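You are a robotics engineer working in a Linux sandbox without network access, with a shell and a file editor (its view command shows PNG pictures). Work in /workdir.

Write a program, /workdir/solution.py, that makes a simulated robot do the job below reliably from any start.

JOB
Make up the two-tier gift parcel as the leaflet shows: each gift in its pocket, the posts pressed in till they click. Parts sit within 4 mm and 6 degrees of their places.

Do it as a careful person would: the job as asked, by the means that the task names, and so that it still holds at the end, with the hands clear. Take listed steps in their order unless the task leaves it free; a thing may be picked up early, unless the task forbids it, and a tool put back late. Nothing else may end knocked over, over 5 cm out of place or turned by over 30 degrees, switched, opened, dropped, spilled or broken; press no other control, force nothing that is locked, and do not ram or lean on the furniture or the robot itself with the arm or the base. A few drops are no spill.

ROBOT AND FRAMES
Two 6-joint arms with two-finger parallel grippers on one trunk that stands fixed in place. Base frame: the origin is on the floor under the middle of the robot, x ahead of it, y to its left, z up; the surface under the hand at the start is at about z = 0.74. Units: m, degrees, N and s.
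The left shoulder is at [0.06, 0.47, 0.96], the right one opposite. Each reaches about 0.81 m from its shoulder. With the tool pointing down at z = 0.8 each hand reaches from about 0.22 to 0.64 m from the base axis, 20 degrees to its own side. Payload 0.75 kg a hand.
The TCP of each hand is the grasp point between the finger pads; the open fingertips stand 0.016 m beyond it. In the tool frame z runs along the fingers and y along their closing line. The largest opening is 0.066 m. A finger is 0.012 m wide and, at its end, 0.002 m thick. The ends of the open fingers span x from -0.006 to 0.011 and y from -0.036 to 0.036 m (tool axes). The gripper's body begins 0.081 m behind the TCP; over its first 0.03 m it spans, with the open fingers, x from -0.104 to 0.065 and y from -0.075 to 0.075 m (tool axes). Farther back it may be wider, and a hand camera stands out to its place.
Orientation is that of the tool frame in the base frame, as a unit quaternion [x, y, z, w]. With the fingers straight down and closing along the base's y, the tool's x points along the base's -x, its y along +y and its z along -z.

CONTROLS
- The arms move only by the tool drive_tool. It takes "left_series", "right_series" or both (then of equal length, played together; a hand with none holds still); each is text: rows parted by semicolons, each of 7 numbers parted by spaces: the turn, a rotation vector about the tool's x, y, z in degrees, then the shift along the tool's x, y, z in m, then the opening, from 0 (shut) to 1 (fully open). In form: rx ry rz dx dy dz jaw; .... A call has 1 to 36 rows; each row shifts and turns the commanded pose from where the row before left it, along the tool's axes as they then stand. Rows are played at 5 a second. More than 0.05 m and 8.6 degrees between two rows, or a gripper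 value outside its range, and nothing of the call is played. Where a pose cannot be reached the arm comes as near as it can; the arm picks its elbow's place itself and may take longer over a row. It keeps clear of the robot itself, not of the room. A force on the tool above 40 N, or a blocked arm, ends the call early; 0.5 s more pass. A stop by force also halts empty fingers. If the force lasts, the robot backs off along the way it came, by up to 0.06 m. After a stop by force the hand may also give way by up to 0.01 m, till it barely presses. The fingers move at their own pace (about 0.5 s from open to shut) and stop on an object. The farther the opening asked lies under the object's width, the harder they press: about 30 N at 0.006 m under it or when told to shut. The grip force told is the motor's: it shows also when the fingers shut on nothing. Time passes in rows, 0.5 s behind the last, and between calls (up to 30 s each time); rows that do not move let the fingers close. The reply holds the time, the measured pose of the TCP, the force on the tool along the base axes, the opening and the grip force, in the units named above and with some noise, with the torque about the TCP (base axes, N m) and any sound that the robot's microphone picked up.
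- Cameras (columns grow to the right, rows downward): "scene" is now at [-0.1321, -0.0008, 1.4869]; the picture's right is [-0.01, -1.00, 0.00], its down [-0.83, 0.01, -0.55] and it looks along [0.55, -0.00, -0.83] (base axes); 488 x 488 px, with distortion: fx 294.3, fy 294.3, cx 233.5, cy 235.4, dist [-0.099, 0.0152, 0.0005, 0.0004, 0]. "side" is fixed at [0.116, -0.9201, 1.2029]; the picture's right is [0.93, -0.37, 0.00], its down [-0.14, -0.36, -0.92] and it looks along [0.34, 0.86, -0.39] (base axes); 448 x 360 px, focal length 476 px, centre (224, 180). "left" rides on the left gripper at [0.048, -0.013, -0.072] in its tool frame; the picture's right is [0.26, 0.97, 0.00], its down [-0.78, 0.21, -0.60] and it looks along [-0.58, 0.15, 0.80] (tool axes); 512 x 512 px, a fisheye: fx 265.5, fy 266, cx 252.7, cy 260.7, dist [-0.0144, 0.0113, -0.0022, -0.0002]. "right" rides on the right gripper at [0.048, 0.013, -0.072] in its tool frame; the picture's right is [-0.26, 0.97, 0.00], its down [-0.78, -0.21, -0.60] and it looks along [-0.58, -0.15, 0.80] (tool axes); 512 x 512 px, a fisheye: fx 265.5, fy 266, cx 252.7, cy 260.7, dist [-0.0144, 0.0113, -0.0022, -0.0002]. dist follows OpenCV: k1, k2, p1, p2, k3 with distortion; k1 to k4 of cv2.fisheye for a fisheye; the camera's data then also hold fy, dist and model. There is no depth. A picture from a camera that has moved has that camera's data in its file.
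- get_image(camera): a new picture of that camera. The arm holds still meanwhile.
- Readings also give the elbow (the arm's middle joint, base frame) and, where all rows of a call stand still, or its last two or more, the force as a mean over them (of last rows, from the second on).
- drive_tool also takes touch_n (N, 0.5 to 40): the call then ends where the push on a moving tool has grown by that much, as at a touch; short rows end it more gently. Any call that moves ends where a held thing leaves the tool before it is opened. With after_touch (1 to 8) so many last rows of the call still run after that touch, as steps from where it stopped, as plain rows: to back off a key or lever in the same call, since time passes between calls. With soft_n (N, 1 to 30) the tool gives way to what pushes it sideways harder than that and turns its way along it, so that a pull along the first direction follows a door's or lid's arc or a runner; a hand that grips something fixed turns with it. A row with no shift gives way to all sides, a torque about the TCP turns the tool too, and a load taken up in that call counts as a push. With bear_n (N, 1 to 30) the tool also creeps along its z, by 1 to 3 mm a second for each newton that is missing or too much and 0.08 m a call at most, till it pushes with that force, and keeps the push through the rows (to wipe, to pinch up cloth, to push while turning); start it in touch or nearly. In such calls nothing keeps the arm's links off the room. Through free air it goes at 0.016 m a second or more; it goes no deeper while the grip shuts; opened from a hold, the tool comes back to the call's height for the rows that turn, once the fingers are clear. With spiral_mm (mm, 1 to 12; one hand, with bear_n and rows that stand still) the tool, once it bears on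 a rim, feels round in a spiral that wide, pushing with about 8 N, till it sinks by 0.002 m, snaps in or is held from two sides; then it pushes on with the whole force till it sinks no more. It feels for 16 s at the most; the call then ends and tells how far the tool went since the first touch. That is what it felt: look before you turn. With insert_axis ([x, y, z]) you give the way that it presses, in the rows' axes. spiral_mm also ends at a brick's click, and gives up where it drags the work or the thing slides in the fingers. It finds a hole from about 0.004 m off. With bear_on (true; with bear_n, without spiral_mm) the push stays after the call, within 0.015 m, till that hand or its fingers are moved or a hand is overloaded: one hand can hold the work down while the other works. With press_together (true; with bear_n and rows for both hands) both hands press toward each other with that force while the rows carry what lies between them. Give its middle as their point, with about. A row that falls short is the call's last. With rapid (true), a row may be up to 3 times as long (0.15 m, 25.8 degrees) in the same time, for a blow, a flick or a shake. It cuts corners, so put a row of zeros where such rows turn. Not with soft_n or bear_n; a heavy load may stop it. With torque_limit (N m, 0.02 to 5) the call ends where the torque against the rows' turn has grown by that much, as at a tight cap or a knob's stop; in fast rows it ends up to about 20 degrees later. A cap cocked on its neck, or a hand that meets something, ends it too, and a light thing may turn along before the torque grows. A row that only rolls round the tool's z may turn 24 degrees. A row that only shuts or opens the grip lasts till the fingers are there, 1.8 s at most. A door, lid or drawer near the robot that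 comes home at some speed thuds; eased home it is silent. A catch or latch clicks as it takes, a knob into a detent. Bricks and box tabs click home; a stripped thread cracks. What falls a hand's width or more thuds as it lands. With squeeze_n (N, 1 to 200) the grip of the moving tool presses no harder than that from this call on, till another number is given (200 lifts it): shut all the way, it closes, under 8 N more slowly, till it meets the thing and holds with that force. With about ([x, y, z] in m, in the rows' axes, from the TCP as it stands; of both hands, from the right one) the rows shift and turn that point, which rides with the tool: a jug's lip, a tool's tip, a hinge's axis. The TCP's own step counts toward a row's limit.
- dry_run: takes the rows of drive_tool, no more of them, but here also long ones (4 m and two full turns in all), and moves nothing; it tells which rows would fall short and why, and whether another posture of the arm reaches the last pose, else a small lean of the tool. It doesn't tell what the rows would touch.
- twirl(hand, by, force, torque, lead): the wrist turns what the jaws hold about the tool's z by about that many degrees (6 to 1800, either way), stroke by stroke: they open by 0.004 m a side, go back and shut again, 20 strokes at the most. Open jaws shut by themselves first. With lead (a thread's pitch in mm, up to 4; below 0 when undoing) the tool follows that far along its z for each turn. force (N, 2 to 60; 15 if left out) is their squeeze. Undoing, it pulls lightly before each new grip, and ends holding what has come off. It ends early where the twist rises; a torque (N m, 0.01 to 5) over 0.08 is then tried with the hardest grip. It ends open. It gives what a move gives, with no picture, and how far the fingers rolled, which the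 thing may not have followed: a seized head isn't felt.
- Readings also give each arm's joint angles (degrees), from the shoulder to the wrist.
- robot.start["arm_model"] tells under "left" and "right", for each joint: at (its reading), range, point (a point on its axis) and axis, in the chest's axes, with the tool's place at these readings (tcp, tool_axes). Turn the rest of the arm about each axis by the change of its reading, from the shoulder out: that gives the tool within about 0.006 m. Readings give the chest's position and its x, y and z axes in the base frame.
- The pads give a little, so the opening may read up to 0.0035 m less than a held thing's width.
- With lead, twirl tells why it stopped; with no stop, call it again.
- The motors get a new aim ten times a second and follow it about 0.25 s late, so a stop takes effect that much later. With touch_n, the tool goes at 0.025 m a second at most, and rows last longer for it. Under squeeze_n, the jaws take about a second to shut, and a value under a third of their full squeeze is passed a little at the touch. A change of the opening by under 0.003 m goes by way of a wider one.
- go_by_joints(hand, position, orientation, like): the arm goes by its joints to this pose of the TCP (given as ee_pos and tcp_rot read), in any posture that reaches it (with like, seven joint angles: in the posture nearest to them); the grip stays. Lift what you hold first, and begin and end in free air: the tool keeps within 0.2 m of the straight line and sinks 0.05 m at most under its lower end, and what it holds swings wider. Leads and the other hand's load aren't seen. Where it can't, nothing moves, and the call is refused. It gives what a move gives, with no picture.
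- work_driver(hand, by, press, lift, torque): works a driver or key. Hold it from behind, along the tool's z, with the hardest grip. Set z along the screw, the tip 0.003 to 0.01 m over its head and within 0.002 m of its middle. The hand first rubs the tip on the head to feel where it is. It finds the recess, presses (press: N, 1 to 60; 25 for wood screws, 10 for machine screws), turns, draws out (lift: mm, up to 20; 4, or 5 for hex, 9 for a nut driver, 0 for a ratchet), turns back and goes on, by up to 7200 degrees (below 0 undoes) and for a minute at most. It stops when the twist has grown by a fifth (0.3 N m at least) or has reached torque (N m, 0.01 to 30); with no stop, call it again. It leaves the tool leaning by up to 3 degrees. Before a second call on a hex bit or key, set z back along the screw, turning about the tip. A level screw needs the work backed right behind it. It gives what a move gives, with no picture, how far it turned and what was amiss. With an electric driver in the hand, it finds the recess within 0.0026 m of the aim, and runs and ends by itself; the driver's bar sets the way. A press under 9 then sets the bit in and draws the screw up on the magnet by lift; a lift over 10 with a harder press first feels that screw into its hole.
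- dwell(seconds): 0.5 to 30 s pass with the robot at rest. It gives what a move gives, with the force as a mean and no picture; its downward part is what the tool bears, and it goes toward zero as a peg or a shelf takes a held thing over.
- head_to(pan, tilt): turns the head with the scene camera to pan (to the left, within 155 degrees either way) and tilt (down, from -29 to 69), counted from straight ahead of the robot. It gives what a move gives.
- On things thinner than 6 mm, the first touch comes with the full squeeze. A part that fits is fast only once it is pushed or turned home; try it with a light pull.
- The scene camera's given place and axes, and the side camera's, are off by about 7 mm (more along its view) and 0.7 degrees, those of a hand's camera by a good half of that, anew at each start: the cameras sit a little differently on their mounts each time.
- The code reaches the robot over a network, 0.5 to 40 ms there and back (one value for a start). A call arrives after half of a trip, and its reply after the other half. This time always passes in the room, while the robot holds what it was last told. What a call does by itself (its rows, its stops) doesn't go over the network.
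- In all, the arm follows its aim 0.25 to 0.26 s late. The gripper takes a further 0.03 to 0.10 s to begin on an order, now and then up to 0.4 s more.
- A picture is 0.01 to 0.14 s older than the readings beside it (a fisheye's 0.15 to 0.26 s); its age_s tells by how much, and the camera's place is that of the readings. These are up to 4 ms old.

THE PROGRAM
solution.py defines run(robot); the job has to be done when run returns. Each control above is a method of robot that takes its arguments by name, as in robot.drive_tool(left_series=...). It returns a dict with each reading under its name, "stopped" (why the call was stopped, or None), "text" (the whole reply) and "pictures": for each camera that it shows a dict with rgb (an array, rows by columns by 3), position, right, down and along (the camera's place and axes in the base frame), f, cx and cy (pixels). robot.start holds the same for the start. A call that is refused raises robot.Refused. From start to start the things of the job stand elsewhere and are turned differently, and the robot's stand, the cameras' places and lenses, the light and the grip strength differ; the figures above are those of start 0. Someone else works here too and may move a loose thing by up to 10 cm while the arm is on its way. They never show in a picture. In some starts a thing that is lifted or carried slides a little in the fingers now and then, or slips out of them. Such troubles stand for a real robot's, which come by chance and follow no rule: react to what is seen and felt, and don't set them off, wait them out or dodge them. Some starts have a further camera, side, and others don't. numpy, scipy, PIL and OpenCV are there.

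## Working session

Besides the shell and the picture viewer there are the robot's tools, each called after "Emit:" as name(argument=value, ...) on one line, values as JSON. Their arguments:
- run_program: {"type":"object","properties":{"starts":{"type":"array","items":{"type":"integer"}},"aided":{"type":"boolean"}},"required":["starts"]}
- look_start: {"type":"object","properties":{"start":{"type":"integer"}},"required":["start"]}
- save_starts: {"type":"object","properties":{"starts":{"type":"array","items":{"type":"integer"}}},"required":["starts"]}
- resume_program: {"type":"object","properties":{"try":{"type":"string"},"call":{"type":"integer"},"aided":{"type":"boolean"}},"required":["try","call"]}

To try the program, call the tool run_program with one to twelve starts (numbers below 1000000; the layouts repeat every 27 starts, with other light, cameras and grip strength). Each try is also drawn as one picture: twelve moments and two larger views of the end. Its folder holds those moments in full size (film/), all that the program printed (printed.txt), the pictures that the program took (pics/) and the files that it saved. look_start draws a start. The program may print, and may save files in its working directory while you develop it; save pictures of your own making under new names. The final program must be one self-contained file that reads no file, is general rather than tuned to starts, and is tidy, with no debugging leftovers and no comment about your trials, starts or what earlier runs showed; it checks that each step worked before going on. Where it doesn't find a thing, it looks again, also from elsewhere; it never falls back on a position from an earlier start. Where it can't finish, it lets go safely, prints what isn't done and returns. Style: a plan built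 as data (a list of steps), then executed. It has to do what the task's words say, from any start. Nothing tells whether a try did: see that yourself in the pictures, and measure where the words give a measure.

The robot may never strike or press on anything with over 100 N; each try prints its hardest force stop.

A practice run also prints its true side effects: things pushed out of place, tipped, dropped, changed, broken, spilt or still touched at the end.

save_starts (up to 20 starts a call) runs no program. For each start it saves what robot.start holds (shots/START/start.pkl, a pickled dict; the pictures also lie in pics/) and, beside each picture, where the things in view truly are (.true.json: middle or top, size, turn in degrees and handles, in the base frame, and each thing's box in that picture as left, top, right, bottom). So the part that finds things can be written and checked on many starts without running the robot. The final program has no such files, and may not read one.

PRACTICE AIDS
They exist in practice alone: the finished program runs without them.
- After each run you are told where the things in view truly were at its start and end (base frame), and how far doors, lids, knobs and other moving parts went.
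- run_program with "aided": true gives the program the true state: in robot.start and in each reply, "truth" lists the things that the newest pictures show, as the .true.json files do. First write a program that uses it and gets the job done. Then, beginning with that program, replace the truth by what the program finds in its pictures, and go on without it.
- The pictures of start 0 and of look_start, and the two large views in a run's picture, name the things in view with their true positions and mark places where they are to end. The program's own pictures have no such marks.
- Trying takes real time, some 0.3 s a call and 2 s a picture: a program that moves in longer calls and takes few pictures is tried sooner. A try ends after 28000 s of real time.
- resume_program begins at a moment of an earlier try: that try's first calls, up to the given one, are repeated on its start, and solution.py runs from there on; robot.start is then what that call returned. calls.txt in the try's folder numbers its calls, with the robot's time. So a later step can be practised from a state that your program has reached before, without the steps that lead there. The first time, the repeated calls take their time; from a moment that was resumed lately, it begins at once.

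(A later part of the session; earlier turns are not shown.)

```bash
cd /workdir/dev; cat src/h_world*; cat mk.sh; cat x6.py; cat ed.py
```

```text
# ---------------------------------------------------------------- what stands where

SURE, FAIRLY_SURE = 0.3, 0.2      # how sure a new find must be, and how sure one in the expected place


@dataclass(eq=False)
class Seat:
    """A part's place in a tray."""
    kind: Kind
    tray: Tray
    local: np.ndarray       # the part's pose in the tray's frame
    depth: float            # how far it goes in
    clicks: bool = False
    wedge: float = 0.0      # the turn at each step down that sets its legs against the walls, so that it cannot lean

    @property
    def in_parcel(self):
        """The part's pose in the large tray's frame."""
        return self.local if self.tray is LARGE_TRAY else UPPER_TIER.local @ self.local


def seats(kinds, tray, hollows, depth=None, **options):
    depth = depth or tray.depth
    return [Seat(kind, tray, shift(hollow.x * MM, hollow.y * MM, kind.foot - depth), depth, **options)
            for kind, hollow in zip(kinds, hollows)]


@dataclass(eq=False)
class Part:
    kind: Kind
    local: np.ndarray       # the pose in the host's frame
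    host: object = None     # the tray that it sits in, or the arm that holds it
    seat: Seat = None

    @property
    def pose(self):
        return self.host.pose @ self.local if self.host else self.local

    @pose.setter
    def pose(self, pose):
        self.local = inverse(self.host.pose) @ pose if self.host else pose

    def attach(self, host, seat=None):
        pose = self.pose
        self.host, self.seat = host, seat
        self.pose = pose


class Terrain:
    """The heights of bodies on the table, each grown by several margins."""

    MARGINS = np.array([1.5, 4, 8, 16]) * MM
    CELL, CORNER, SHAPE = 2 * MM, np.array([0.0, -0.8]), np.array([500, 800])

    def __init__(self, fixed, movable=()):
        self.movable = list(movable)
        self.heights = np.tile(np.float32(TABLE + self.MARGINS), (*self.SHAPE, 1))
        self.owners = np.full(self.heights.shape, -1, np.int8)
        owned = [(-1, *body) for body in fixed] + [(index, part.kind, part.pose) for index, part in enumerate(movable)]
        for owner, solid, pose in owned:
            for corners, planes in zip(solid.pieces, solid.planes):
                self.add(owner, carry(pose, corners), planes @ inverse(pose))

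    def add(self, owner, corners, planes):
        low, high = self.cells(np.array([corners.min(0) - 0.02, corners.max(0) + 0.02]))
        window = tuple(map(slice, low, high))
        places = np.dstack(np.mgrid[window]) * self.CELL + self.CORNER
        slopes = np.where(abs(planes[:, 2]) < 1e-6, 1e-6, planes[:, 2])
        limits = (self.MARGINS[:, None] - (places @ planes[:, :2].T + planes[:, 3])[:, :, None]) / slopes
        top, bottom = limits[..., slopes > 0].min(-1), limits[..., slopes < 0].max(-1)
        higher = (top > bottom) & (top > self.heights[window])
        self.heights[window][higher], self.owners[window][higher] = top[higher], owner

    def cells(self, points):
        return np.clip(np.int32((points[..., :2] - self.CORNER) / self.CELL + 0.5), 0, self.SHAPE - 1)

    def under(self, points):
        """The height of what lies under the points."""
        return self.heights[(*np.moveaxis(self.cells(points), -1, 0), 0)] - self.MARGINS[0]

    def room(self, points):
        """How many of the margins each point keeps."""
        return (points[..., 2:] > self.heights[tuple(np.moveaxis(self.cells(points), -1, 0))]).sum(-1)

    def hits(self, points, margins):
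        """For each set of points, which movable parts, and last whether any fixed body, are within the margins."""
        where = *np.moveaxis(self.cells(points), -1, 0), margins
        inside, hit = points[..., 2] < self.heights[where], np.zeros((len(points), len(self.movable) + 1), bool)
        hit[inside.nonzero()[0], self.owners[where][inside]] = True
        return hit


class World:
    """What is known to stand on the table."""

    def __init__(self):
        self.parts, self.fixtures, self.edge = [], {}, None
        self.under_way = False      # whether any part has been picked up

    def loose(self, kind):
        return [part for part in self.parts if part.kind is kind and not part.host]

    def tray(self, kind):
        for part in self.parts:
            if part.kind is kind:
                return part
        raise Trouble(f"the {kind.name} is not found")

    def forget(self, part):
        """Leaves a part to be sought anew; a tray is sought where it was."""
        if not isinstance(part.kind, Tray):
            self.parts.remove(part)

    def seated(self, seat):
        return any(part.seat is seat for part in self.parts)

    def covered(self, part):
        """Whether a part sits under the upper tier or under the arch."""
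        return self.seated(UPPER_TIER) if part.seat in LOWER_TIER else part.seat in SWEETS + GREETING and self.seated(*HANDLE)

    def bodies(self, but=()):
        return [(part.kind, part.pose) for part in self.parts if part not in but] + list(self.fixtures.items())

    def screens(self, but=()):
        """The bodies that can hide a part."""
        return [body for body in self.bodies(but) if body[0] not in (GIFT_BOARD, PARTS_BOARD, WALLS, TRUNK)]

    def terrain(self, but=(), more=()):
        movable = [part for kind in GIFTS for part in self.loose(kind) if part not in but]
        return Terrain([*self.bodies([*but, *movable]), *more], movable)

    def inland(self, points):
        """How far the points lie from the table's near edge."""
        return carry(inverse(self.edge), points)[..., 0]

    def on_board(self, points):
        """Which points lie over a board."""
        return np.any([board.distance(carry(inverse(self.fixtures[board]), points) * [1, 1, 0] - [0, 0, BOARD / 2]) < -MM
                       for board in (GIFT_BOARD, PARTS_BOARD)], axis=0)

    def settled(self, kind, pose):
        """The nearby pose in which a part rests flat on the table or a board, if there is one."""
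        up, flat = pose[2, :3], kind.flat_side(pose)
        rest = pose @ twist(np.r_[0, 0, 0, unit(np.cross(flat, up)) * np.arccos(min(flat @ up, 1))])
        points = carry(rest, kind.points)
        points = points[points[:, 2] < points[:, 2].min() + MM]
        share = self.on_board(points).mean()
        drop = points[:, 2].min() - TABLE - BOARD * (share > 0)
        return shift(z=-drop) @ rest if flat @ up > 0.985 and abs(drop) < 4.5 * MM and not 0 < share < 0.6 else None

    def refit(self, part, views, screens=()):
        """Fits a part anew where it is thought to rest, and tells whether it is there."""
        kind, screens = part.kind, [*self.screens([part]), *screens]
        views, settled = best_views(views, kind, part.pose, screens), self.settled(kind, part.pose)
        if isinstance(kind, Tray):
            doubts = spread(1.5, 1.5, 1, 0.3, 0.3, 0.4), spread(8, 8, 1, 0.3, 0.3, 5)
        else:
            tilt = 1.5 if settled is None else 0.4
            doubts = [spread(2, 2, 1, tilt, tilt, 3), spread(8, 8, 1, tilt, tilt, 12)]
            doubts += [spread(8, 8, 4, 6, 6, 12)] * (len(views) > 1)
        floor = TABLE + BOARD * self.on_board(carry(part.pose, kind.corners)).all() - 4 * MM
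        sureness, pose = track(kind, part.pose if settled is None else settled, views, screens, doubts, floor=floor)
        trace('  refit',kind.name,len(views),'%.2f'%sureness,off(pose,part.pose),'loose'*track.loose,'unsettled'*(settled is None)); [shot(v,'refit %s %.2f'%(kind.name,sureness),(kind,pose),(kind,part.pose)) for v in views[:2]]  #D
        if sureness > FAIRLY_SURE:
            part.pose = pose
        return sureness > FAIRLY_SURE

    def landmarks(self, tray):
        """A tray and the parts that are fast in it."""
        return [(part.kind, part.pose) for part in self.parts if part is tray or (part.host is tray and part.seat.clicks)]

    def shows_contents(self, tray, views):
        """Whether most of the parts in a tray that are in sight show where they should."""
        shown = []
        for part in self.parts:
            screens = self.screens([part])
            if part.host is tray and any(in_sight(view, part.kind, part.pose, screens) > 0.3 for view in views):
                shown.append(part.kind.filling(part.pose, views, screens) > SURE)
        trace('  contents',shown)  #D
        return sum(shown) > 0.6 * len(shown)

    def fit_in_seat(self, part, views):
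        """How surely the views show a seated part, and at which pose; one that is out of sight is taken to sit."""
        kind, screens = part.kind, self.screens([part])
        views = [view for view in views if in_sight(view, kind, part.pose, screens) > 0.3]
        if not views:
            return SURE, part.pose
        sureness, pose = track(kind, part.pose, best_views(views, kind, part.pose, screens, 4), screens,
                               (spread(1.5, 1.5, 1, 1, 1, 2), spread(8, 8, 10, 8, 8, 8)), lead=1.7)
        trace('  sits',part.kind.name,len(views),'%.2f'%sureness,off(pose,part.pose),'loose'*track.loose); shot(views[0],'sits %s %.2f'%(part.kind.name,sureness),(part.kind,pose),(part.kind,part.pose))  #D
        return sureness, pose

    def sits(self, part, views):
        """Whether a part is in its seat, unless the views clearly show otherwise."""
        sureness, pose = self.fit_in_seat(part, views)
        mark, slack = (np.zeros(3), 3.8 * MM) if part.seat.wedge else (part.kind.middle, 5.5 * MM)
        angle = angle_between(pose, part.pose) if part.kind.turns else lean(pose)
        return sureness > 0.7 * FAIRLY_SURE and norm(carry(pose, mark) - carry(part.pose, mark)) < slack and angle < 8

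    def confirm(self, part, views):
        """Checks on a known part, which may have left its seat or its place altogether."""
        if self.covered(part) or (part.seat and self.sits(part, views)):
            return
        if part.seat:
            part.local, part.host, part.seat = self.fit_in_seat(part, views)[1], None, None
        if not self.refit(part, views):
            self.forget(part)

    def lacking(self):
        """The kinds of the parts whose whereabouts are not known."""
        return list((Counter(seat.kind for seat in SEATS) - Counter(part.kind for part in self.parts)).elements())

    def place_of(self, seat):
        return self.tray(seat.tray).pose @ seat.local

    def add(self, kind, pose):
        """Enters a found part; one that lies in a seat for it, and needs no click, is taken as seated."""
        self.parts.append(Part(kind, pose))
        for seat in SEATS:
            if seat.kind is kind and not seat.clicks and norm((self.place_of(seat) - pose)[:3, 3]) < HOME and lean(pose) < 8:
                self.parts[-1] = Part(kind, seat.local, self.tray(seat.tray), seat)

    def seek(self, views, least, doubtful=()):
        """Looks for the parts that are lacking, also at doubtful finds; gives the best doubtful find of each kind."""
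        kinds = self.lacking()
        ground = grid(MAP_XS[::2], MAP_YS[::2], [0.0]).reshape(len(MAP_XS[::2]), -1, 3)
        ground[..., 2] = Terrain([body for body in self.bodies() if body[0] not in (HOLDERS, LEAFLET, WALLS)]).under(ground)
        left, right = (norm((ground - shoulder)[..., :2]) for shoulder in SHOULDERS.values())
        off_leaflet = LEAFLET.distance(carry(inverse(self.fixtures[LEAFLET]), ground + [0, 0, 0.02])) > 0
        possible, screens = ((left < 0.88) | (right < 0.62)) & (self.inland(ground) > 0) & off_leaflet, self.screens()
        finds = [(*refine(kind, pose, best_views(views, kind, pose, screens), screens), kind) for kind, pose in doubtful]
        finds = [(sureness * plausibility(kind, pose), pose, kind) for sureness, pose, kind in finds]
        for kind in dict.fromkeys(kinds):
            votes = np.max([votes_for(kind, rest, ground, views) for rest in kind.rests[:2]], axis=0)
            likely = possible & (votes > max(0.02, 0.25 * votes[possible].max()))
            places = peaks(votes[likely], ground[likely], kinds.count(kind) + 5, 0.035)
            places += [carry(self.fixtures[HOLDERS], place) for place in HOLDER_PLACES.get(kind, ())]
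            places += [self.place_of(seat)[:3, 3] - [0, 0, kind.foot] for seat in SEATS
                       if self.under_way and seat.kind.foot == kind.foot and not self.seated(seat)]
            finds += [(*examine(kind, place, views, screens), kind) for place in places]
        doubtful = {}
        for sureness, pose, kind in sorted(finds, key=first, reverse=True):
            if sureness > 0 and kind in kinds and self.has_room(kind, pose):
                trace('  find',kind.name,'%.2f'%sureness,pose[:3,3]*1e3,'lean %.0f'%lean(pose),'+' if sureness > least else '')  #D
                if sureness > least:
                    self.add(kind, pose)
                    kinds.remove(kind)
                else:
                    doubtful.setdefault(kind, pose)
        return list(doubtful.items())

    def has_room(self, kind, pose):
        """Whether a part could be at the pose without lying inside something known."""
        points = carry(pose, kind.skin)
        inside = [solid.distance(carry(inverse(place), points)) < -MM for solid, place in self.bodies() if solid is not HOLDERS]
        return np.any([points[:, 2] < TABLE - 4 * MM, *inside], axis=0).mean() < 0.15
# usage: mk.sh STOP RESUME
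cd /workdir/dev; (echo "import os; os.environ['OMP_NUM_THREADS']=os.environ['OPENBLAS_NUM_THREADS']='1'"; cat src/*.py h.py dbg.py; echo "STOP=${1:-9}; RESUME={$2}"; [ -n "$3" ] && cat $3) > ../solution.py; python3 -m py_compile ../solution.py
def exp(p):
    W=p.world; seat=HANDLE[0]; part=W.loose(ARCH)[0]; W.sits=lambda *a:True
    for i in range(10):
        seat.wedge=[.6,1.2][i%2]; p.whim=1.0; p.fill(seat); p.whim=0
        V=[p.look(p.arms[1])]; W.fit_in_seat(part,V); V=[v for s in(-45,45) for v in p.look_at(p.arms[1],part.host.pose[:3,3],s)]; W.refit(part.host,V); s,T=W.fit_in_seat(part,V)
        print('MEASURED',seat.wedge,'%.1f'%lean(T),[(t['tilt'],t['yaw']) for t in p.link.robot.get_image(camera='scene')['truth'] if part.kind.name in t['name'] or 'small rattan' in t['name']])
        part.local,part.host,part.seat=T,None,None
    del W.sits
PLAN[1:]=[('exp',exp)]; MISHAPS_PER_STEP=.1
def ed(f,*pairs):
    p='/workdir/dev/src/'+f if '/' not in f else f
    import glob; p=glob.glob(p+'*')[0]; s=open(p).read()
    for a,b in zip(pairs[::2],pairs[1::2]):
        if '…' in a:
            x,y=a.split('…'); assert s.count(x)==1,(s.count(x),x); i=s.index(x); j=s.index(y,i+len(x))+len(y) if y else len(s); s=s[:i]+b+s[j:]
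        else:
            assert s.count(a)==1,(s.count(a),a); s=s.replace(a,b)
    open(p,'w').write(s)
```

```bash
cd /workdir/runs; ls | tail -14; for s in 136 146; do echo == $s; awk '/set the arch/{f=1} f' 047_start$s/out.txt | cut -c1-260 | head -75; done
```

```text
047_start146
047_start147
047_start148
047_start150
047_start153
047_start161
c27
c29
c39
c40
c46
c50
c52
c53
== 136
== CP 791 set the arch in its holes t 1376.1 cpu 160 02:14:22
== CP 791 arch t 1376.1 cpu 160 02:14:22
 FILL arch right cost 3.2 w13 (595 -400 l0 y89) tilt 0 (411 -64 l0 y90) tilt 0 
  refit arch 1 0.47 [ 1.8  1.3  0.3  0.  -0.1  0.7]  
     shot 166
  at grasp [-0.4 -1.3 -2.9 -0.3 -0.  -0. ] [ 0.1 -0.  -0.  -0.2 -0.   0.2] F 2.0
  closed 10.7 of 13.0 [-0.5 -1.2 -3.  -0.3 -0.  -0. ]
  in hand 1 0.37 [ 0.3 -0.8 -0.7 -0.1  0.3 -0.1] w 10.7 
     shot 167
  refit small tray 1 0.22 [ 1.1  0.1  0.3 -0.  -0.  -0. ]  unsettled
     shot 168
  refit small tray 1 0.00 [-0.5  0.  -0.1  0.   0.   0. ]  unsettled
     shot 169
  in hand 3 0.43 [-0.1 -0.4  0.1 -0.2  0.2  0.4] w 10.7  47 87 [-0.4  0.4 -0.2] [-1.   1.   0.4] [ 0.4  0.2 -0.8]
     shot 170
     shot 171
     shot 172
   land h6.1 [-0.8 -0.5] [-0.4  0.1 -0. ] F [-1.1, 0.7, 1.0] [-0.9 -0.1]
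   land h5.7 [-0.4 -0.2] [-0.3 -0.  -0. ] F [1.3, 2.2, 2.5] [-0.6 -0.2]
   land h4.8 [0.1 0.6] [-0.1 -0.2 -0. ] F [2.0, 3.6, 2.7] [-0.5 -0.3]
   land h4.5 [0.  0.4] [-0.2 -0.1 -0. ] F [0.9, 1.8, 2.3] [-0.3 -0.2]
   land h-0.6 [-1.6 -0.9] [-0.5  0.2  0. ] F [-7.6, -9.2, -2.5] [-0.7 -0.3]
   land h-1.5 [-1.4 -1.1] [-0.6  0.2  0. ] F [-6.6, -6.4, -2.4] [-0.6 -0.1]
   land h-3.7 [-1.3 -1.5] [-0.8  0.4  0. ] F [-4.8, -7.4, -0.9] [-0.7 -0. ]
   land h-3.9 [1.1 0.5] [-0.2 -0.   0.3] F [-0.1, 0.0, 3.3] [-0.3 -0.3]
   land h-5.3 [2.4 1. ] [-0.1 -0.1  1.1] F [-0.6, 1.3, 4.3] [-0.1 -0.2]
   land h-10.9 [ 1.6 -0.1] [-0.6  0.3  1.8] F [-7.1, -7.3, -0.6] [-0.3 -0.4]
   land h-12.7 [ 2.6 -1.1] [-0.9  0.3  2.6] F [-5.3, -5.4, 1.1] [-0.3 -0.2]
   land h-13.5 [ 4.1 -1.9] [-1.1  0.   3.4] F [-6.9, -9.2, 2.9] [-0.1 -0.1]
   land h-14.0 [ 6.3 -1.1] [-0.9 -0.1  4.4] F [4.2, 2.3, 11.9] [0.1 0.1]
  LANDED arch short 0.6 [ 6.   0.4  0.5 -0.9 -0.1  4.4]
  TEXT ["right hand out of reach, approached as far as the arm can: row 1 (row 1: the arm can't take that pose from this posture; short by 0.0 m and 4.0 degrees)"] 2 [array([ 50.2,  41.1,  49.4,  -2.2,  87.1, -45.6])] [ 49.8  41.   49.5  -2.7  87.1 -42.3]
Could not set the arch in its holes: the right arm fell short.
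== CP 826 find the parts t 1439.9 cpu 165 02:15:25
  refit small tray 2 0.32 [-0.6 -0.1 -0.5  0.1 -0.  -0.1]  unsettled
     shot 173
     shot 174
  sits arch 4 0.50 [ 8.4 -0.7 -0.9  0.5 10.9 -3.7] loose
     shot 175
  sits arch 4 0.50 [ 8.4 -0.7 -0.9  0.5 10.9 -3.7] loose
     shot 176
  refit arch 3 0.46 [ 0.   0.3 -0.1 -0.1 -0.   0. ]  unsettled
     shot 177
     shot 178
  sits pink sweet carton 3 0.57 [ 0.2 -0.3 -0.4  0.1  0.  -0.1] 
     shot 179
  sits blue sweet carton 3 0.66 [-0.3 -0.4 -0.2  0.1 -0.2  0.5] 
     shot 180
  sits blue sweet carton 3 0.59 [-1.5  0.3  0.1 -0.  -0.3  0.7] 
     shot 181
== CP 861 set the large tray within reach t 1522.9 cpu 172 02:16:33
== CP 861 make room round it t 1522.9 cpu 172 02:16:33
== CP 861 put the cartons in the back row t 1522.9 cpu 172 02:16:33
== CP 861 put the jars in the front row t 1522.9 cpu 172 02:16:33
== CP 861 press the posts in till they click t 1522.9 cpu 172 02:16:33
== CP 861 check the lower tier t 1522.9 cpu 172 02:16:33
== CP 861 set the small tray on the posts t 1522.9 cpu 172 02:16:33
== CP 861 put the sweets in the small tray t 1522.9 cpu 172 02:16:33
== CP 861 stand the sign in its slot t 1522.9 cpu 172 02:16:33
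== CP 861 check the upper tier t 1522.9 cpu 172 02:16:33
  refit small tray 4 0.40 [-1.5  0.3 -0.  -0.1 -0.   0.5]  unsettled
     shot 182
     shot 183
  sits pink sweet carton 3 0.74 [ 0.4 -0.6 -0.5 -0.1  0.  -0.2] 
     shot 184
  sits sign 4 0.59 [-0.4  0.2  0.3  0.2  0.1  0.5] 
     shot 185
  sits orange sweet carton 3 0.58 [ 0.6 -1.3 -0.3  0.2  0.   0.4] 
     shot 186
  sits pink sweet carton 2 0.54 [ 0.8 -0.5 -0.   0.2  0.1 -0.4] 
     shot 187
  sits blue sweet carton 3 0.67 [ 0.4 -0.8 -0.   0.1 -0.3  0.3] 
     shot 188
  sits blue sweet carton 2 0.58 [-0.2 -0.1 -0.2  0.   0.1 -0.2] 
     shot 189
== 146
== CP 723 set the arch in its holes t 1187.7 cpu 118 02:11:49
== CP 723 arch t 1187.7 cpu 118 02:11:49
 FILL arch right cost 3.4 w13 (600 -300 l0 y90) tilt 18 (421 -3 l0 y90) tilt 18 
  refit arch 1 0.45 [-0.3 -0.4  0.6  0.1 -0.4 -0.3]  
     shot 147
  at grasp [ 1.1 -0.3 -0.6 -0.1  0.2 -0.2] [ 0.2  0.4 -0.8 -0.   0.6  0.5] F 1.9
  closed 11.8 of 13.0 [ 1.6  0.1 -0.6 -0.1  0.2 -0.2]
  in hand 1 0.33 [-0.1  0.8 -0.4  0.1  0.5  0.3] w 11.8 
     shot 148
  refit small tray 1 0.00 [ 1.5  0.   0.3 -0.  -0.   0. ]  unsettled
     shot 149
  refit small tray 3 0.44 [ 1.   0.  -0.1 -0.1 -0.   0.1]  unsettled
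     shot 150
     shot 151
  in hand 3 0.55 [ 0.   0.6  0.6  0.4 -0.7 -1. ] w 11.8  79 138 [ 0.3 -0.1  0.6] [ 0.4 -0.4  0.4] [-0.7 -0.6 -1.6]
     shot 152
     shot 153
     shot 154
   land h6.3 [-1.7  1. ] [ 0.8 -0.7  0.5] F [-1.2, -2.6, 0.2] [-0.3 -1. ]
   land h6.1 [-1.5  0.7] [ 0.8 -0.7  0.6] F [2.3, 2.2, 2.4] [-0.3 -0.6]
   land h4.8 [-0.7  0.1] [ 0.7 -0.7  0.4] F [-5.3, -5.3, -1.6] [-0.2 -0.6]
   land h0.9 [-0.5 -0.5] [ 0.6 -0.5  0. ] F [-7.3, -6.6, -2.2] [-0.6 -0.2]
   land h0.8 [-0.3 -0.5] [ 0.6 -0.5  0. ] F [-2.9, -3.5, 1.2] [-0.7 -0.1]
   land h0.7 [ 0.9 -0.1] [ 0.7 -0.6 -0.2] F [-0.6, -0.7, 1.9] [-0.4 -0.2]
   land h0.6 [1.1 0. ] [ 0.8 -0.6 -0.2] F [-0.8, -0.9, 1.5] [-0.5 -0.2]
   land h0.5 [0.8 0.4] [ 0.9 -0.5 -0.1] F [-0.7, -0.4, 1.6] [-0.4 -0.3]
   land h-1.4 [-0.2 -0.1] [ 0.8 -0.4 -0.1] F [-7.3, -7.0, -3.4] [-0.3 -0.8]
   land h-2.4 [-0.4 -0.2] [ 0.6 -0.2  0.1] F [-6.2, -7.0, -2.7] [-0.4 -0.5]
   land h-4.9 [-0.4 -0.3] [ 0.5 -0.1  0.1] F [-6.6, -7.0, -1.3] [-0.5 -0.4]
   land h-7.3 [-1.1 -0.8] [0.3 0.  0.5] F [-8.0, -7.6, -2.4] [-0.4 -0.6]
   land h-9.7 [-0.6 -0.1] [ 0.3 -0.1  1.2] F [-7.0, -7.8, -1.3] [-0.3 -0.6]
   land h-12.4 [-0.4 -0.4] [ 0.1 -0.1  2.1] F [-8.9, -8.9, 0.0] [-0.4 -0.3]
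   land h-12.6 [-0.  -0.3] [ 0.1 -0.2  3. ] F [-8.8, -9.9, 1.4] [-0.2 -0.1]
   land h-12.8 [ 0.7 -0.2] [ 0.1 -0.5  3.6] F [-7.8, -9.7, 3.9] [ 0.1 -0.2]
   land h-13.1 [ 2.1 -0.3] [-0.  -0.6  4.1] F [-6.7, -5.8, 6.2] [-0.   0.5]
  LANDED arch short 1.5 [ 1.  -0.3  1.5 -0.  -0.6  4.1]
  TEXT ["right hand out of reach, approached as far as the arm can: row 1 (row 1: the arm can't take that pose from this posture; short by 0.0 m and 3.0 degrees)"] 2 [array([ 47.9,  44.2,  45.4,  13.6,  78.2, -48. ])] [ 47.6  44.2  45.2  13.7  78.6 -44.6]
Could not set the arch in its holes: the right arm fell short.
== CP 761 find the parts t 1247.8 cpu 121 02:12:58
  refit small tray 3 0.46 [-1.1 -0.2  0.   0.  -0.   0. ]  unsettled
     shot 155
     shot 156
  sits arch 5 0.63 [-1.4 -0.2 -0.5  0.5  0.7 -3.5] 
     shot 157
== CP 796 set the large tray within reach t 1333.3 cpu 129 02:14:16
== CP 796 make room round it t 1333.3 cpu 129 02:14:16
== CP 796 put the cartons in the back row t 1333.3 cpu 129 02:14:16
== CP 796 put the jars in the front row t 1333.3 cpu 129 02:14:16
== CP 796 press the posts in till they click t 1333.3 cpu 129 02:14:16
== CP 796 check the lower tier t 1333.3 cpu 129 02:14:16
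== CP 796 set the small tray on the posts t 1333.3 cpu 129 02:14:16
== CP 796 put the sweets in the small tray t 1333.3 cpu 129 02:14:16
== CP 796 stand the sign in its slot t 1333.3 cpu 129 02:14:16
== CP 796 check the upper tier t 1333.3 cpu 129 02:14:16
== CP 796 set the arch in its holes t 1333.3 cpu 129 02:14:16
== CP 796 check the arch t 1333.3 cpu 129 02:14:16
  refit small tray 4 0.34 [-0.6  0.2 -0.1 -0.   0.   0. ]  unsettled
     shot 158
     shot 159
  sits arch 4 0.59 [-1.  -0.7 -0.7  0.6  0.6 -3.4] 
     shot 160
== CP 806 take the hands away t 1367.0 cpu 131 02:14:41
== CP 808 end t 1375.1 cpu 131 02:14:45
```

```bash
cd /workdir/dev; grep -n -i -B1 -A14 "^ARCH\|^def arch\|^SMALL_TRAY" src/f_kinds.py | cut -c1-200 | head -90; cd ../runs; for d in 047_start*; do echo == $d; grep -a "LANDED arch\|sits arch" $d/out.txt | cut -c1-120; done
```

```text
270-PEG_HOLES = [Hollow(x, y, 4.55) for x in (-112, 112) for y in (-28, 28)]
271:ARCH_HOLES = [Hollow(x, 0, 5.6) for x in (-112, 112)]
272-SLOT = Hollow(0, -30, 36, 2.4)
273:SMALL_TRAY = Tray("small tray", 127.8, 45.7, 19, 14.6, SWEET_POCKETS + PEG_HOLES + ARCH_HOLES + [SLOT], 2.7,
274-                  pinches(45.8, [(0, 12, 4.5)], range(-24, 25, 6), (90, 270))
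275-                  + pinches(49.6, [(0, -28, 4.5)], range(-24, 25, 6), (0, 180)))
276-
277-TEA = carton("tea carton", "green", 56, 34, 76, 0.5)
278-COFFEE = carton("coffee carton", "brown", 56, 34, 76, 0.5)
279-DATES = carton("date carton", "purple", 56, 34, 76, 0.5)
280-JAM, HONEY = jar("jam jar", "red"), jar("honey jar", "yellow")
281-BLUE, PINK, ORANGE = (carton(paint + " sweet carton", paint, 28, 28, 54, 0.2) for paint in ("blue", "pink", "orange"))
282-GIFTS = (TEA, COFFEE, DATES, JAM, HONEY, BLUE, PINK, ORANGE)
283-POST = Painted("post", [("bamboo", drum(6.5, -38, 40.5)), ("bamboo", drum(3.5, 40.5, 65)), ("bamboo", drum(4.3, -52, -38))],
284-               0.1, 0, pinches(13, [(0, 0, 30)], range(-132, 133, 6), gap=6), [UPRIGHT, ON_FACE])
285-SIGN = Painted("sign", [("wine", block((-35, 35), (-1.5, 1.5), (-23, 23)))], 0.1, 2,
286-               pinches(3, [(0, 0, 15)], range(-60, 61, 6), backs=(0, 5, 10), gap=5)
287-               + pinches(3, [(22, 0, 15)], range(-60, 61, 6), backs=(0, 5), gap=5, cost=0.7), [UPRIGHT, ON_FACE])
288:ARCH = Painted("arch", [("gold", carry(ON_SIDE, drum(7.5, -24, 24)))] + hoop(), 0.3, 2,
289-               [grasp for roll in (0, -10, 10, -20, 20)
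290-                for grasp in pinches(13, [(0, 0, 0)], range(-60, 61, 6), gap=9, cost=abs(roll) / 25, axes=turn("x", roll))],
291-               [UPRIGHT, ON_FACE])
292-
== 047_start135
  LANDED arch short 1.8 [ 1.8 -1.1  1.8 -0.6 -0.7  4.6]
  sits arch 1 0.40 [ 2.1  0.1  0.2  0.1 -0.1  0.7] 
  sits arch 4 0.52 [ 2.6 -0.2  0.1 -0.5  1.2  0.3] 
== 047_start136
  LANDED arch short 0.6 [ 6.   0.4  0.5 -0.9 -0.1  4.4]
  sits arch 4 0.50 [ 8.4 -0.7 -0.9  0.5 10.9 -3.7] loose
  sits arch 4 0.50 [ 8.4 -0.7 -0.9  0.5 10.9 -3.7] loose
  LANDED arch short 1.0 [-0.3 -0.6  1.  -0.2 -0.5  4.4]
  sits arch 1 0.35 [-0.6  0.2  0.  -0.4  0.6  0.2] 
  sits arch 4 0.49 [ 0.2 -1.1  0.6  0.2 -0.1  0.5] 
== 047_start137
  LANDED arch short 2.6 [ 1.5  0.5  2.6 -0.9  0.4  2.1]
  sits arch 1 0.60 [-0.3  1.3  0.3 -0.4  0.2  1.4] 
  sits arch 3 0.57 [-0.5 -0.   0.1  0.1  0.   1.2] 
== 047_start142
  LANDED arch short 1.6 [ 0.4  1.9  1.6 -1.5  0.5  4. ]
  sits arch 1 0.33 [0.6 1.5 0.3 0.1 0.3 0.8] 
  sits arch 3 0.55 [0.3 1.  0.3 0.3 0.2 0.4] 
== 047_start143
  LANDED arch short 7.6 [ 0.8  4.6  7.6 -0.  -0.4  4.7]
  LANDED arch short 14.8 [-1.5  0.3 14.8  0.3 -0.4  0.3]
  LANDED arch short 14.8 [ 0.7 -0.5 14.8 -0.1  0.4 -0.4]
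  LANDED arch short 14.1 [-0.7  1.4 14.1 -0.2  0.3  0. ]
  LANDED arch short 1.7 [ 1.3  0.8  1.7 -0.5  0.4  1.5]
  sits arch 1 0.56 [-1.7  0.5  0.3 -0.6  0.1  0.4] 
  sits arch 4 0.54 [ 0.4 -1.  -0.1  0.  -0.1  0.2] 
== 047_start145
  LANDED arch short 1.4 [ 1.1  0.2  1.4 -0.1 -0.6  4.4]
  sits arch 1 0.48 [ 0.5  0.3  0.3 -0.  -0.3  0.6] 
  sits arch 4 0.54 [ 2.  -0.3  0.9  0.2  1.5  0.6] 
== 047_start146
  LANDED arch short 1.5 [ 1.  -0.3  1.5 -0.  -0.6  4.1]
  sits arch 5 0.63 [-1.4 -0.2 -0.5  0.5  0.7 -3.5] 
  sits arch 4 0.59 [-1.  -0.7 -0.7  0.6  0.6 -3.4] 
== 047_start147
  LANDED arch short 7.1 [-4.   4.6  7.1  0.7 -1.8  5.9]
  LANDED arch short 3.2 [-2.3 -1.9  3.2  1.2 -1.5  1.8]
  sits arch 2 0.43 [-0.2  3.  -0.3 -1.1  0.6 -0.7] 
  sits arch 2 0.45 [ 0.2  2.  -0.4 -1.2  0.6 -1. ] 
== 047_start148
  LANDED arch short 2.1 [-0.6  0.1  2.  -1.1  0.3  2.1]
  sits arch 1 0.24 [-0.1 -0.2  0.   0.1  0.2  0.6] 
  sits arch 3 0.58 [-0.3  0.7 -0.5  0.3  0.3  0.7] 
== 047_start150
  LANDED arch short 1.0 [ 3.3  1.   1.  -0.2 -0.2  3.2]
  sits arch 5 0.56 [ 1.9 -0.3 -0.7  0.4  4.  -2.6] 
  sits arch 3 0.54 [ 2.3 -0.5 -0.4  0.6  4.  -2.5] 
== 047_start153
  LANDED arch short 1.8 [-1.1 -0.7  1.8  1.3 -0.9  3.2]
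  sits arch 1 0.53 [ 0.1  0.4  0.2 -0.4  0.   0.5] 
  sits arch 3 0.62 [ 1.5 -0.4  1.   0.  -0.1  0.5] 
== 047_start161
  LANDED arch short 0.8 [ 3.5 -0.6  0.8 -0.7 -0.   4.4]
  sits arch 1 0.53 [ 3.9  0.3 -0.1 -0.7  1.7  0.7] 
  sits arch 4 0.48 [ 4.8 -0.4 -0.7 -0.1  2.2  0.3] 
  sits arch 4 0.48 [ 4.8 -0.4 -0.7 -0.1  2.2  0.3] 
  LANDED arch short 0.3 [ 2.2  0.2  0.3 -0.6  0.2  4.1]
  sits arch 1 0.53 [ 2.4 -0.  -0.5 -0.7  1.5  0.1] 
  sits arch 4 0.53 [ 4.1 -1.1 -1.7 -0.2  1.7  0.2] 
  sits arch 4 0.53 [ 4.1 -1.1 -1.7 -0.2  1.7  0.2] 
  LANDED arch short -0.9 [ 1.9 -0.4 -1.  -0.5  0.1  3.6]
  sits arch 1 0.52 [ 2.  -0.4 -0.4 -1.2  1.7  0.2] 
  sits arch 4 0.45 [ 4.6 -0.9 -2.  -0.3  1.9  0.3] 
  sits arch 4 0.45 [ 4.6 -0.9 -2.  -0.3  1.9  0.3] 
  LANDED arch short -2.0 [ 0.7 -0.5 -2.  -0.8  0.2  5. ]
  sits arch 1 0.55 [-0.8 -1.3 -0.5 -1.1  0.2  0. ] 
  sits arch 4 0.56 [ 1.1 -1.  -2.4 -0.2 -0.2  0.3] 
```

```bash
cd /workdir/runs; grep -a -l MEASURED */out.txt | tr '\n' ' '; grep -a -h MEASURED 04[3-6]*/out.txt | cut -c1-100 | head -90 | paste - - ; grep -n "def off" -A4 ../dev/h.py ../dev/dbg.py
```

```text
040_start10/out.txt 040_start111/out.txt 041_start10/out.txt 041_start111/out.txt ../dev/h.py:19:def off(A,B): return np.r_[(A[:3,3]-B[:3,3])*1e3,six(A@inverse(B))[3:]].round(1)
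../dev/h.py-20-def trace(*a): print(*a)
../dev/h.py-21-def shot(*a): pass
../dev/h.py-22-import copyreg
../dev/h.py-23-def _rv(s): return copyreg.__newobj__,(View,),{k:({} if k=="maps" else v) for k,v in s.__dict__.items() if k!="open"}
```

```bash
cd /workdir/dev; grep -n "def flush" -B12 -A8 src/*.py | cut -d- -f3- | cut -c1-170; grep -n "^def track" -A22 src/*.py | cut -d- -f3- | cut -c1-200; cd ../runs; awk '/set the arch/{f=1} f' 047_start143/out.txt | grep -av "shot\|land h" | cut -c1-150 | head -60; grep -a -h MEASURED 04[01]*/out.txt | sed 's/MEASURED//; s/[][(),]//g' | awk '{printf "%s:%s ", $1,$5}'
```

```text
        best = np.maximum(best, worth)
    return best[1:].reshape(rgb.shape[:-1])


@dataclass(eq=False)
class Grasp:
    pose: np.ndarray        # of the tool, in the part's frame
    width: float
    opening: float
    cost: float
    skew: float = 0.0       # how far the fingers stand askew to the part, which only does to draw it nearer

src/f_kinds.py:47:    def flush(self, local):
        """The nearest pose in the tool's frame at which the part lies flush with both pads."""
        return inverse(self.pose @ twist(untwist(inverse(local @ self.pose)) * [1, 0, 1, 0, 1, 0]))


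def pinches(width, places, tilts, yaws=(0,), backs=(0,), gap=7, cost=0.0, axes=UPRIGHT):
    """Grasps at places in a part, tilted about the closing line and drawn back along the fingers."""
    return [Grasp(shift(*np.multiply(place, MM)) @ axes @ turn("z", yaw) @ turn("y", 180 - tilt) @ shift(-PAD_MIDDLE, 0, -back * MM),
                  width * MM, min((width + 2 * gap) * MM, OPENING), cost + 0.04 * back)
src/g_finding.py:151:def track(kind, pose, views, bodies, doubts, lead=1.15, floor=0.0, **options):
    """Fits a part with the first of several growing doubts, unless a larger one leads clearly and keeps it above a floor."""
    best = refine(kind, pose, views, bodies, doubts[0], **options)
    track.loose = 0  #D
    for rank, doubt in enumerate(doubts[1:], 1):
        found = refine(kind, pose, views, bodies, doubt, (18, 14, 10, 7, 4, 3, 2), 60, **options)
        if found[0] > lead ** rank * best[0] + 0.03 and carry(found[1], kind.corners)[:, 2].min() > floor:
            best = found
            track.loose = rank  #D
    return best


def find_in_hand(kind, pose, tool, views, bodies):
    """Seeks a held part that has slid or swung far between the fingers; gives how sure the find is, and the pose."""
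    x, z, swing = grid(np.arange(-24, 25, 6) * MM, np.arange(-18, 31, 6) * MM, range(-80, 81, 10)).T
    poses = tool @ turn("y", swing) @ shift(x, 0, z) @ inverse(tool) @ pose
    return refine(kind, poses[kind.filling(poses, views).argmax()], views, bodies, spread(5, 1, 5, 2, 8, 2), needs=40, axes=tool)


def climb(kind, pose, views, tip):
    """Shifts a resting part, and tips it in steps of some degrees, till it best fills its paint; gives the filling and the pose."""
    ground = carry(pose, kind.corners)[:, 2].min()
    for scale in (1, 1, 0.7, 0.5, 0.3) if tip else (0.8, 0.4):
== CP 762 set the arch in its holes t 1225.7 cpu 126 02:12:33
== CP 762 arch t 1225.7 cpu 126 02:12:33
 FILL arch right cost 3.2 w13 (587 -399 l1 y93) tilt 1 (424 -72 l0 y89) tilt 0 
  refit arch 1 0.58 [-0.   0.3 -0.4 -0.6 -0.3 -0.5]  
  at grasp [-0.9 -0.3 -1.4 -0.3  0.5 -0.1] [ 0.   0.3 -0.4 -0.2  0.4 -0. ] F 1.3
  closed 10.6 of 13.0 [-1.  -0.3 -1.9 -0.3  0.5 -0.1]
  in hand 1 0.18 [ 0.1  1.2  0.3 -0.   0.1  0.5] w 10.5 
  refit small tray 1 0.00 [-0.4 -0.  -0.   0.  -0.  -0.1]  unsettled
  refit small tray 3 0.50 [ 1.  -0.2 -0.1 -0.  -0.   0.2]  unsettled
  in hand 3 0.63 [-1.2  0.1 -0.6  1.7  0.2 -0.3] w 10.5  88 128 [ 0.2 -0.2  0.2] [ 0.6 -0.8  0.8] [-0.2  0.6 -2. ]
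  peck h0.9 [1.3 0.3] -0.1
  peck h-3.1 [-0.2  2.7] 0.4
  peck h-4.6 [-1.2  3.5] 0.4
  peck h-6.8 [-0.4  5.1] 1.9
  peck h-6.9 [0.1 4.6] 4.2
  LANDED arch short 7.6 [ 0.8  4.6  7.6 -0.  -0.4  4.7]
  in hand 1 0.15 [ 0.   0.6  0.2 -0.1 -0.2  0.4] w 10.3 
  refit small tray 1 0.00 [-0.4 -0.2  0.  -0.   0.  -0.1]  unsettled
  refit small tray 3 0.58 [-1.3 -0.7  0.1 -0.1  0.   0.1]  unsettled
  in hand 3 0.49 [-0.2  0.5 -0.9  2.1  3.5 -0.3] w 10.3  87 113 [ 0.1 -0.5  0.1] [ 0.4 -1.4  0.8] [-0.8  0.8 -1.4]
  peck h0.5 [0.3 0. ] -0.1
  peck h0.6 [0.7 0.4] 0.3
  peck h0.4 [0.2 1.1] 0.6
  peck h0.6 [ 1.4 -1.1] -0.2
  peck h0.2 [0.5 1.7] 0.3
  LANDED arch short 14.8 [-1.5  0.3 14.8  0.3 -0.4  0.3]
  in hand 1 0.20 [-0.2  0.9  0.3 -0.  -0.2  0.5] w 10.3 
  refit small tray 1 0.00 [-0.   0.4 -0.   0.  -0.  -0. ]  unsettled
  refit small tray 3 0.46 [ 1.1  0.1 -0.1 -0.  -0.   0.2]  unsettled
  in hand 3 0.49 [-1.7  0.6 -0.5  1.5  1.2 -0.5] w 10.3  70 136 [-0.1 -0.7  0. ] [ 0.  -0.5  1. ] [ 0.8 -0.3 -2.1]
  peck h0.8 [-0.7 -0.1] 0.2
  peck h0.7 [1.6 0.2] 0.0
  peck h0.4 [-1.3 -0.3] 0.1
  peck h0.1 [ 1. -1.] -0.3
  peck h0.2 [-0.8  2. ] 0.9
  LANDED arch short 14.8 [ 0.7 -0.5 14.8 -0.1  0.4 -0.4]
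  in hand 1 0.16 [ 0.3  0.8  0.5 -0.  -0.3  0.4] w 10.5 
  refit small tray 1 0.28 [ 0.4 -0.4  0.1 -0.  -0.   0.1]  unsettled
  refit small tray 3 0.57 [-0.3  0.7  0.1  0.1  0.  -0.1]  unsettled
  in hand 3 0.46 [-0.1 -0.8 -1.1  1.5  0.8 -0.7] w 10.5  76 96 [ 0.3 -0.3  0.4] [-0.2 -1.2  0.6] [-0.8  1.5 -0.9]
  peck h-0.1 [ 0.1 -0.4] 0.3
  peck h-0.1 [0.7 1.3] 0.1
  peck h0.0 [-0.9  0.2] -0.2
  peck h-0.2 [0.7 0.1] -0.2
  peck h-0.3 [-0.6  1.8] 0.4
  LANDED arch short 14.1 [-0.7  1.4 14.1 -0.2  0.3  0. ]
  in hand 1 0.15 [-0.3  0.4  0.1  0.  -0.   0.1] w 10.1 
  refit small tray 1 0.00 [-0.5  0.6 -0.1  0.  -0.  -0.1]  unsettled
  refit small tray 3 0.59 [ 0.6  0.4 -0.2  0.  -0.  -0. ]  unsettled
  in hand 3 0.49 [ 0.9  0.  -1.7  8.7  0.5 -0.8] w 10.1 loose 86 127 [-0.6  0.1 -0.4] [ 0.7 -1.   1. ] [ 0.2  0.7 -1.4]
  LANDED arch short 1.7 [ 1.3  0.8  1.7 -0.5  0.4  1.5]
  sits arch 1 0.56 [-1.7  0.5  0.3 -0.6  0.1  0.4] 
== CP 1065 check the arch t 1561.4 cpu 135 02:19:57
  refit small tray 4 0.44 [-1.5  0.1  0.5  0.   0.   0.1]  unsettled
  sits arch 4 0.54 [ 0.4 -1.  -0.1  0.  -0.1  0.2] 
== CP 1075 take the hands away t 1593.9 cpu 138 02:20:17
== CP 1077 end t 1602.5 cpu 138 02:20:21
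2.4:0.764 4.0:0.764 2.3:0.764 3.1:0.764 2.6:0.764 4.7:0.764 3.9:0.764 0.1:0.764 2.3:0.764 4.5:0.764 2.4:0.764 4.0:0.764 4.6:0.764 0.2:0.764 3.0:0.764 2.7:0.764 10.2:0.764 0.6:0 1.2:0 0.6:0 1.2:0 0.6:0 1.2:1 0.6:5 1.2:0 0.6:0 1.2:0 0.6:0 1.2:0 0.6:0 1.2:0 0.6:0 1.2:0 0.6:0 1.2:0 0.6:0 1.2:0 
```

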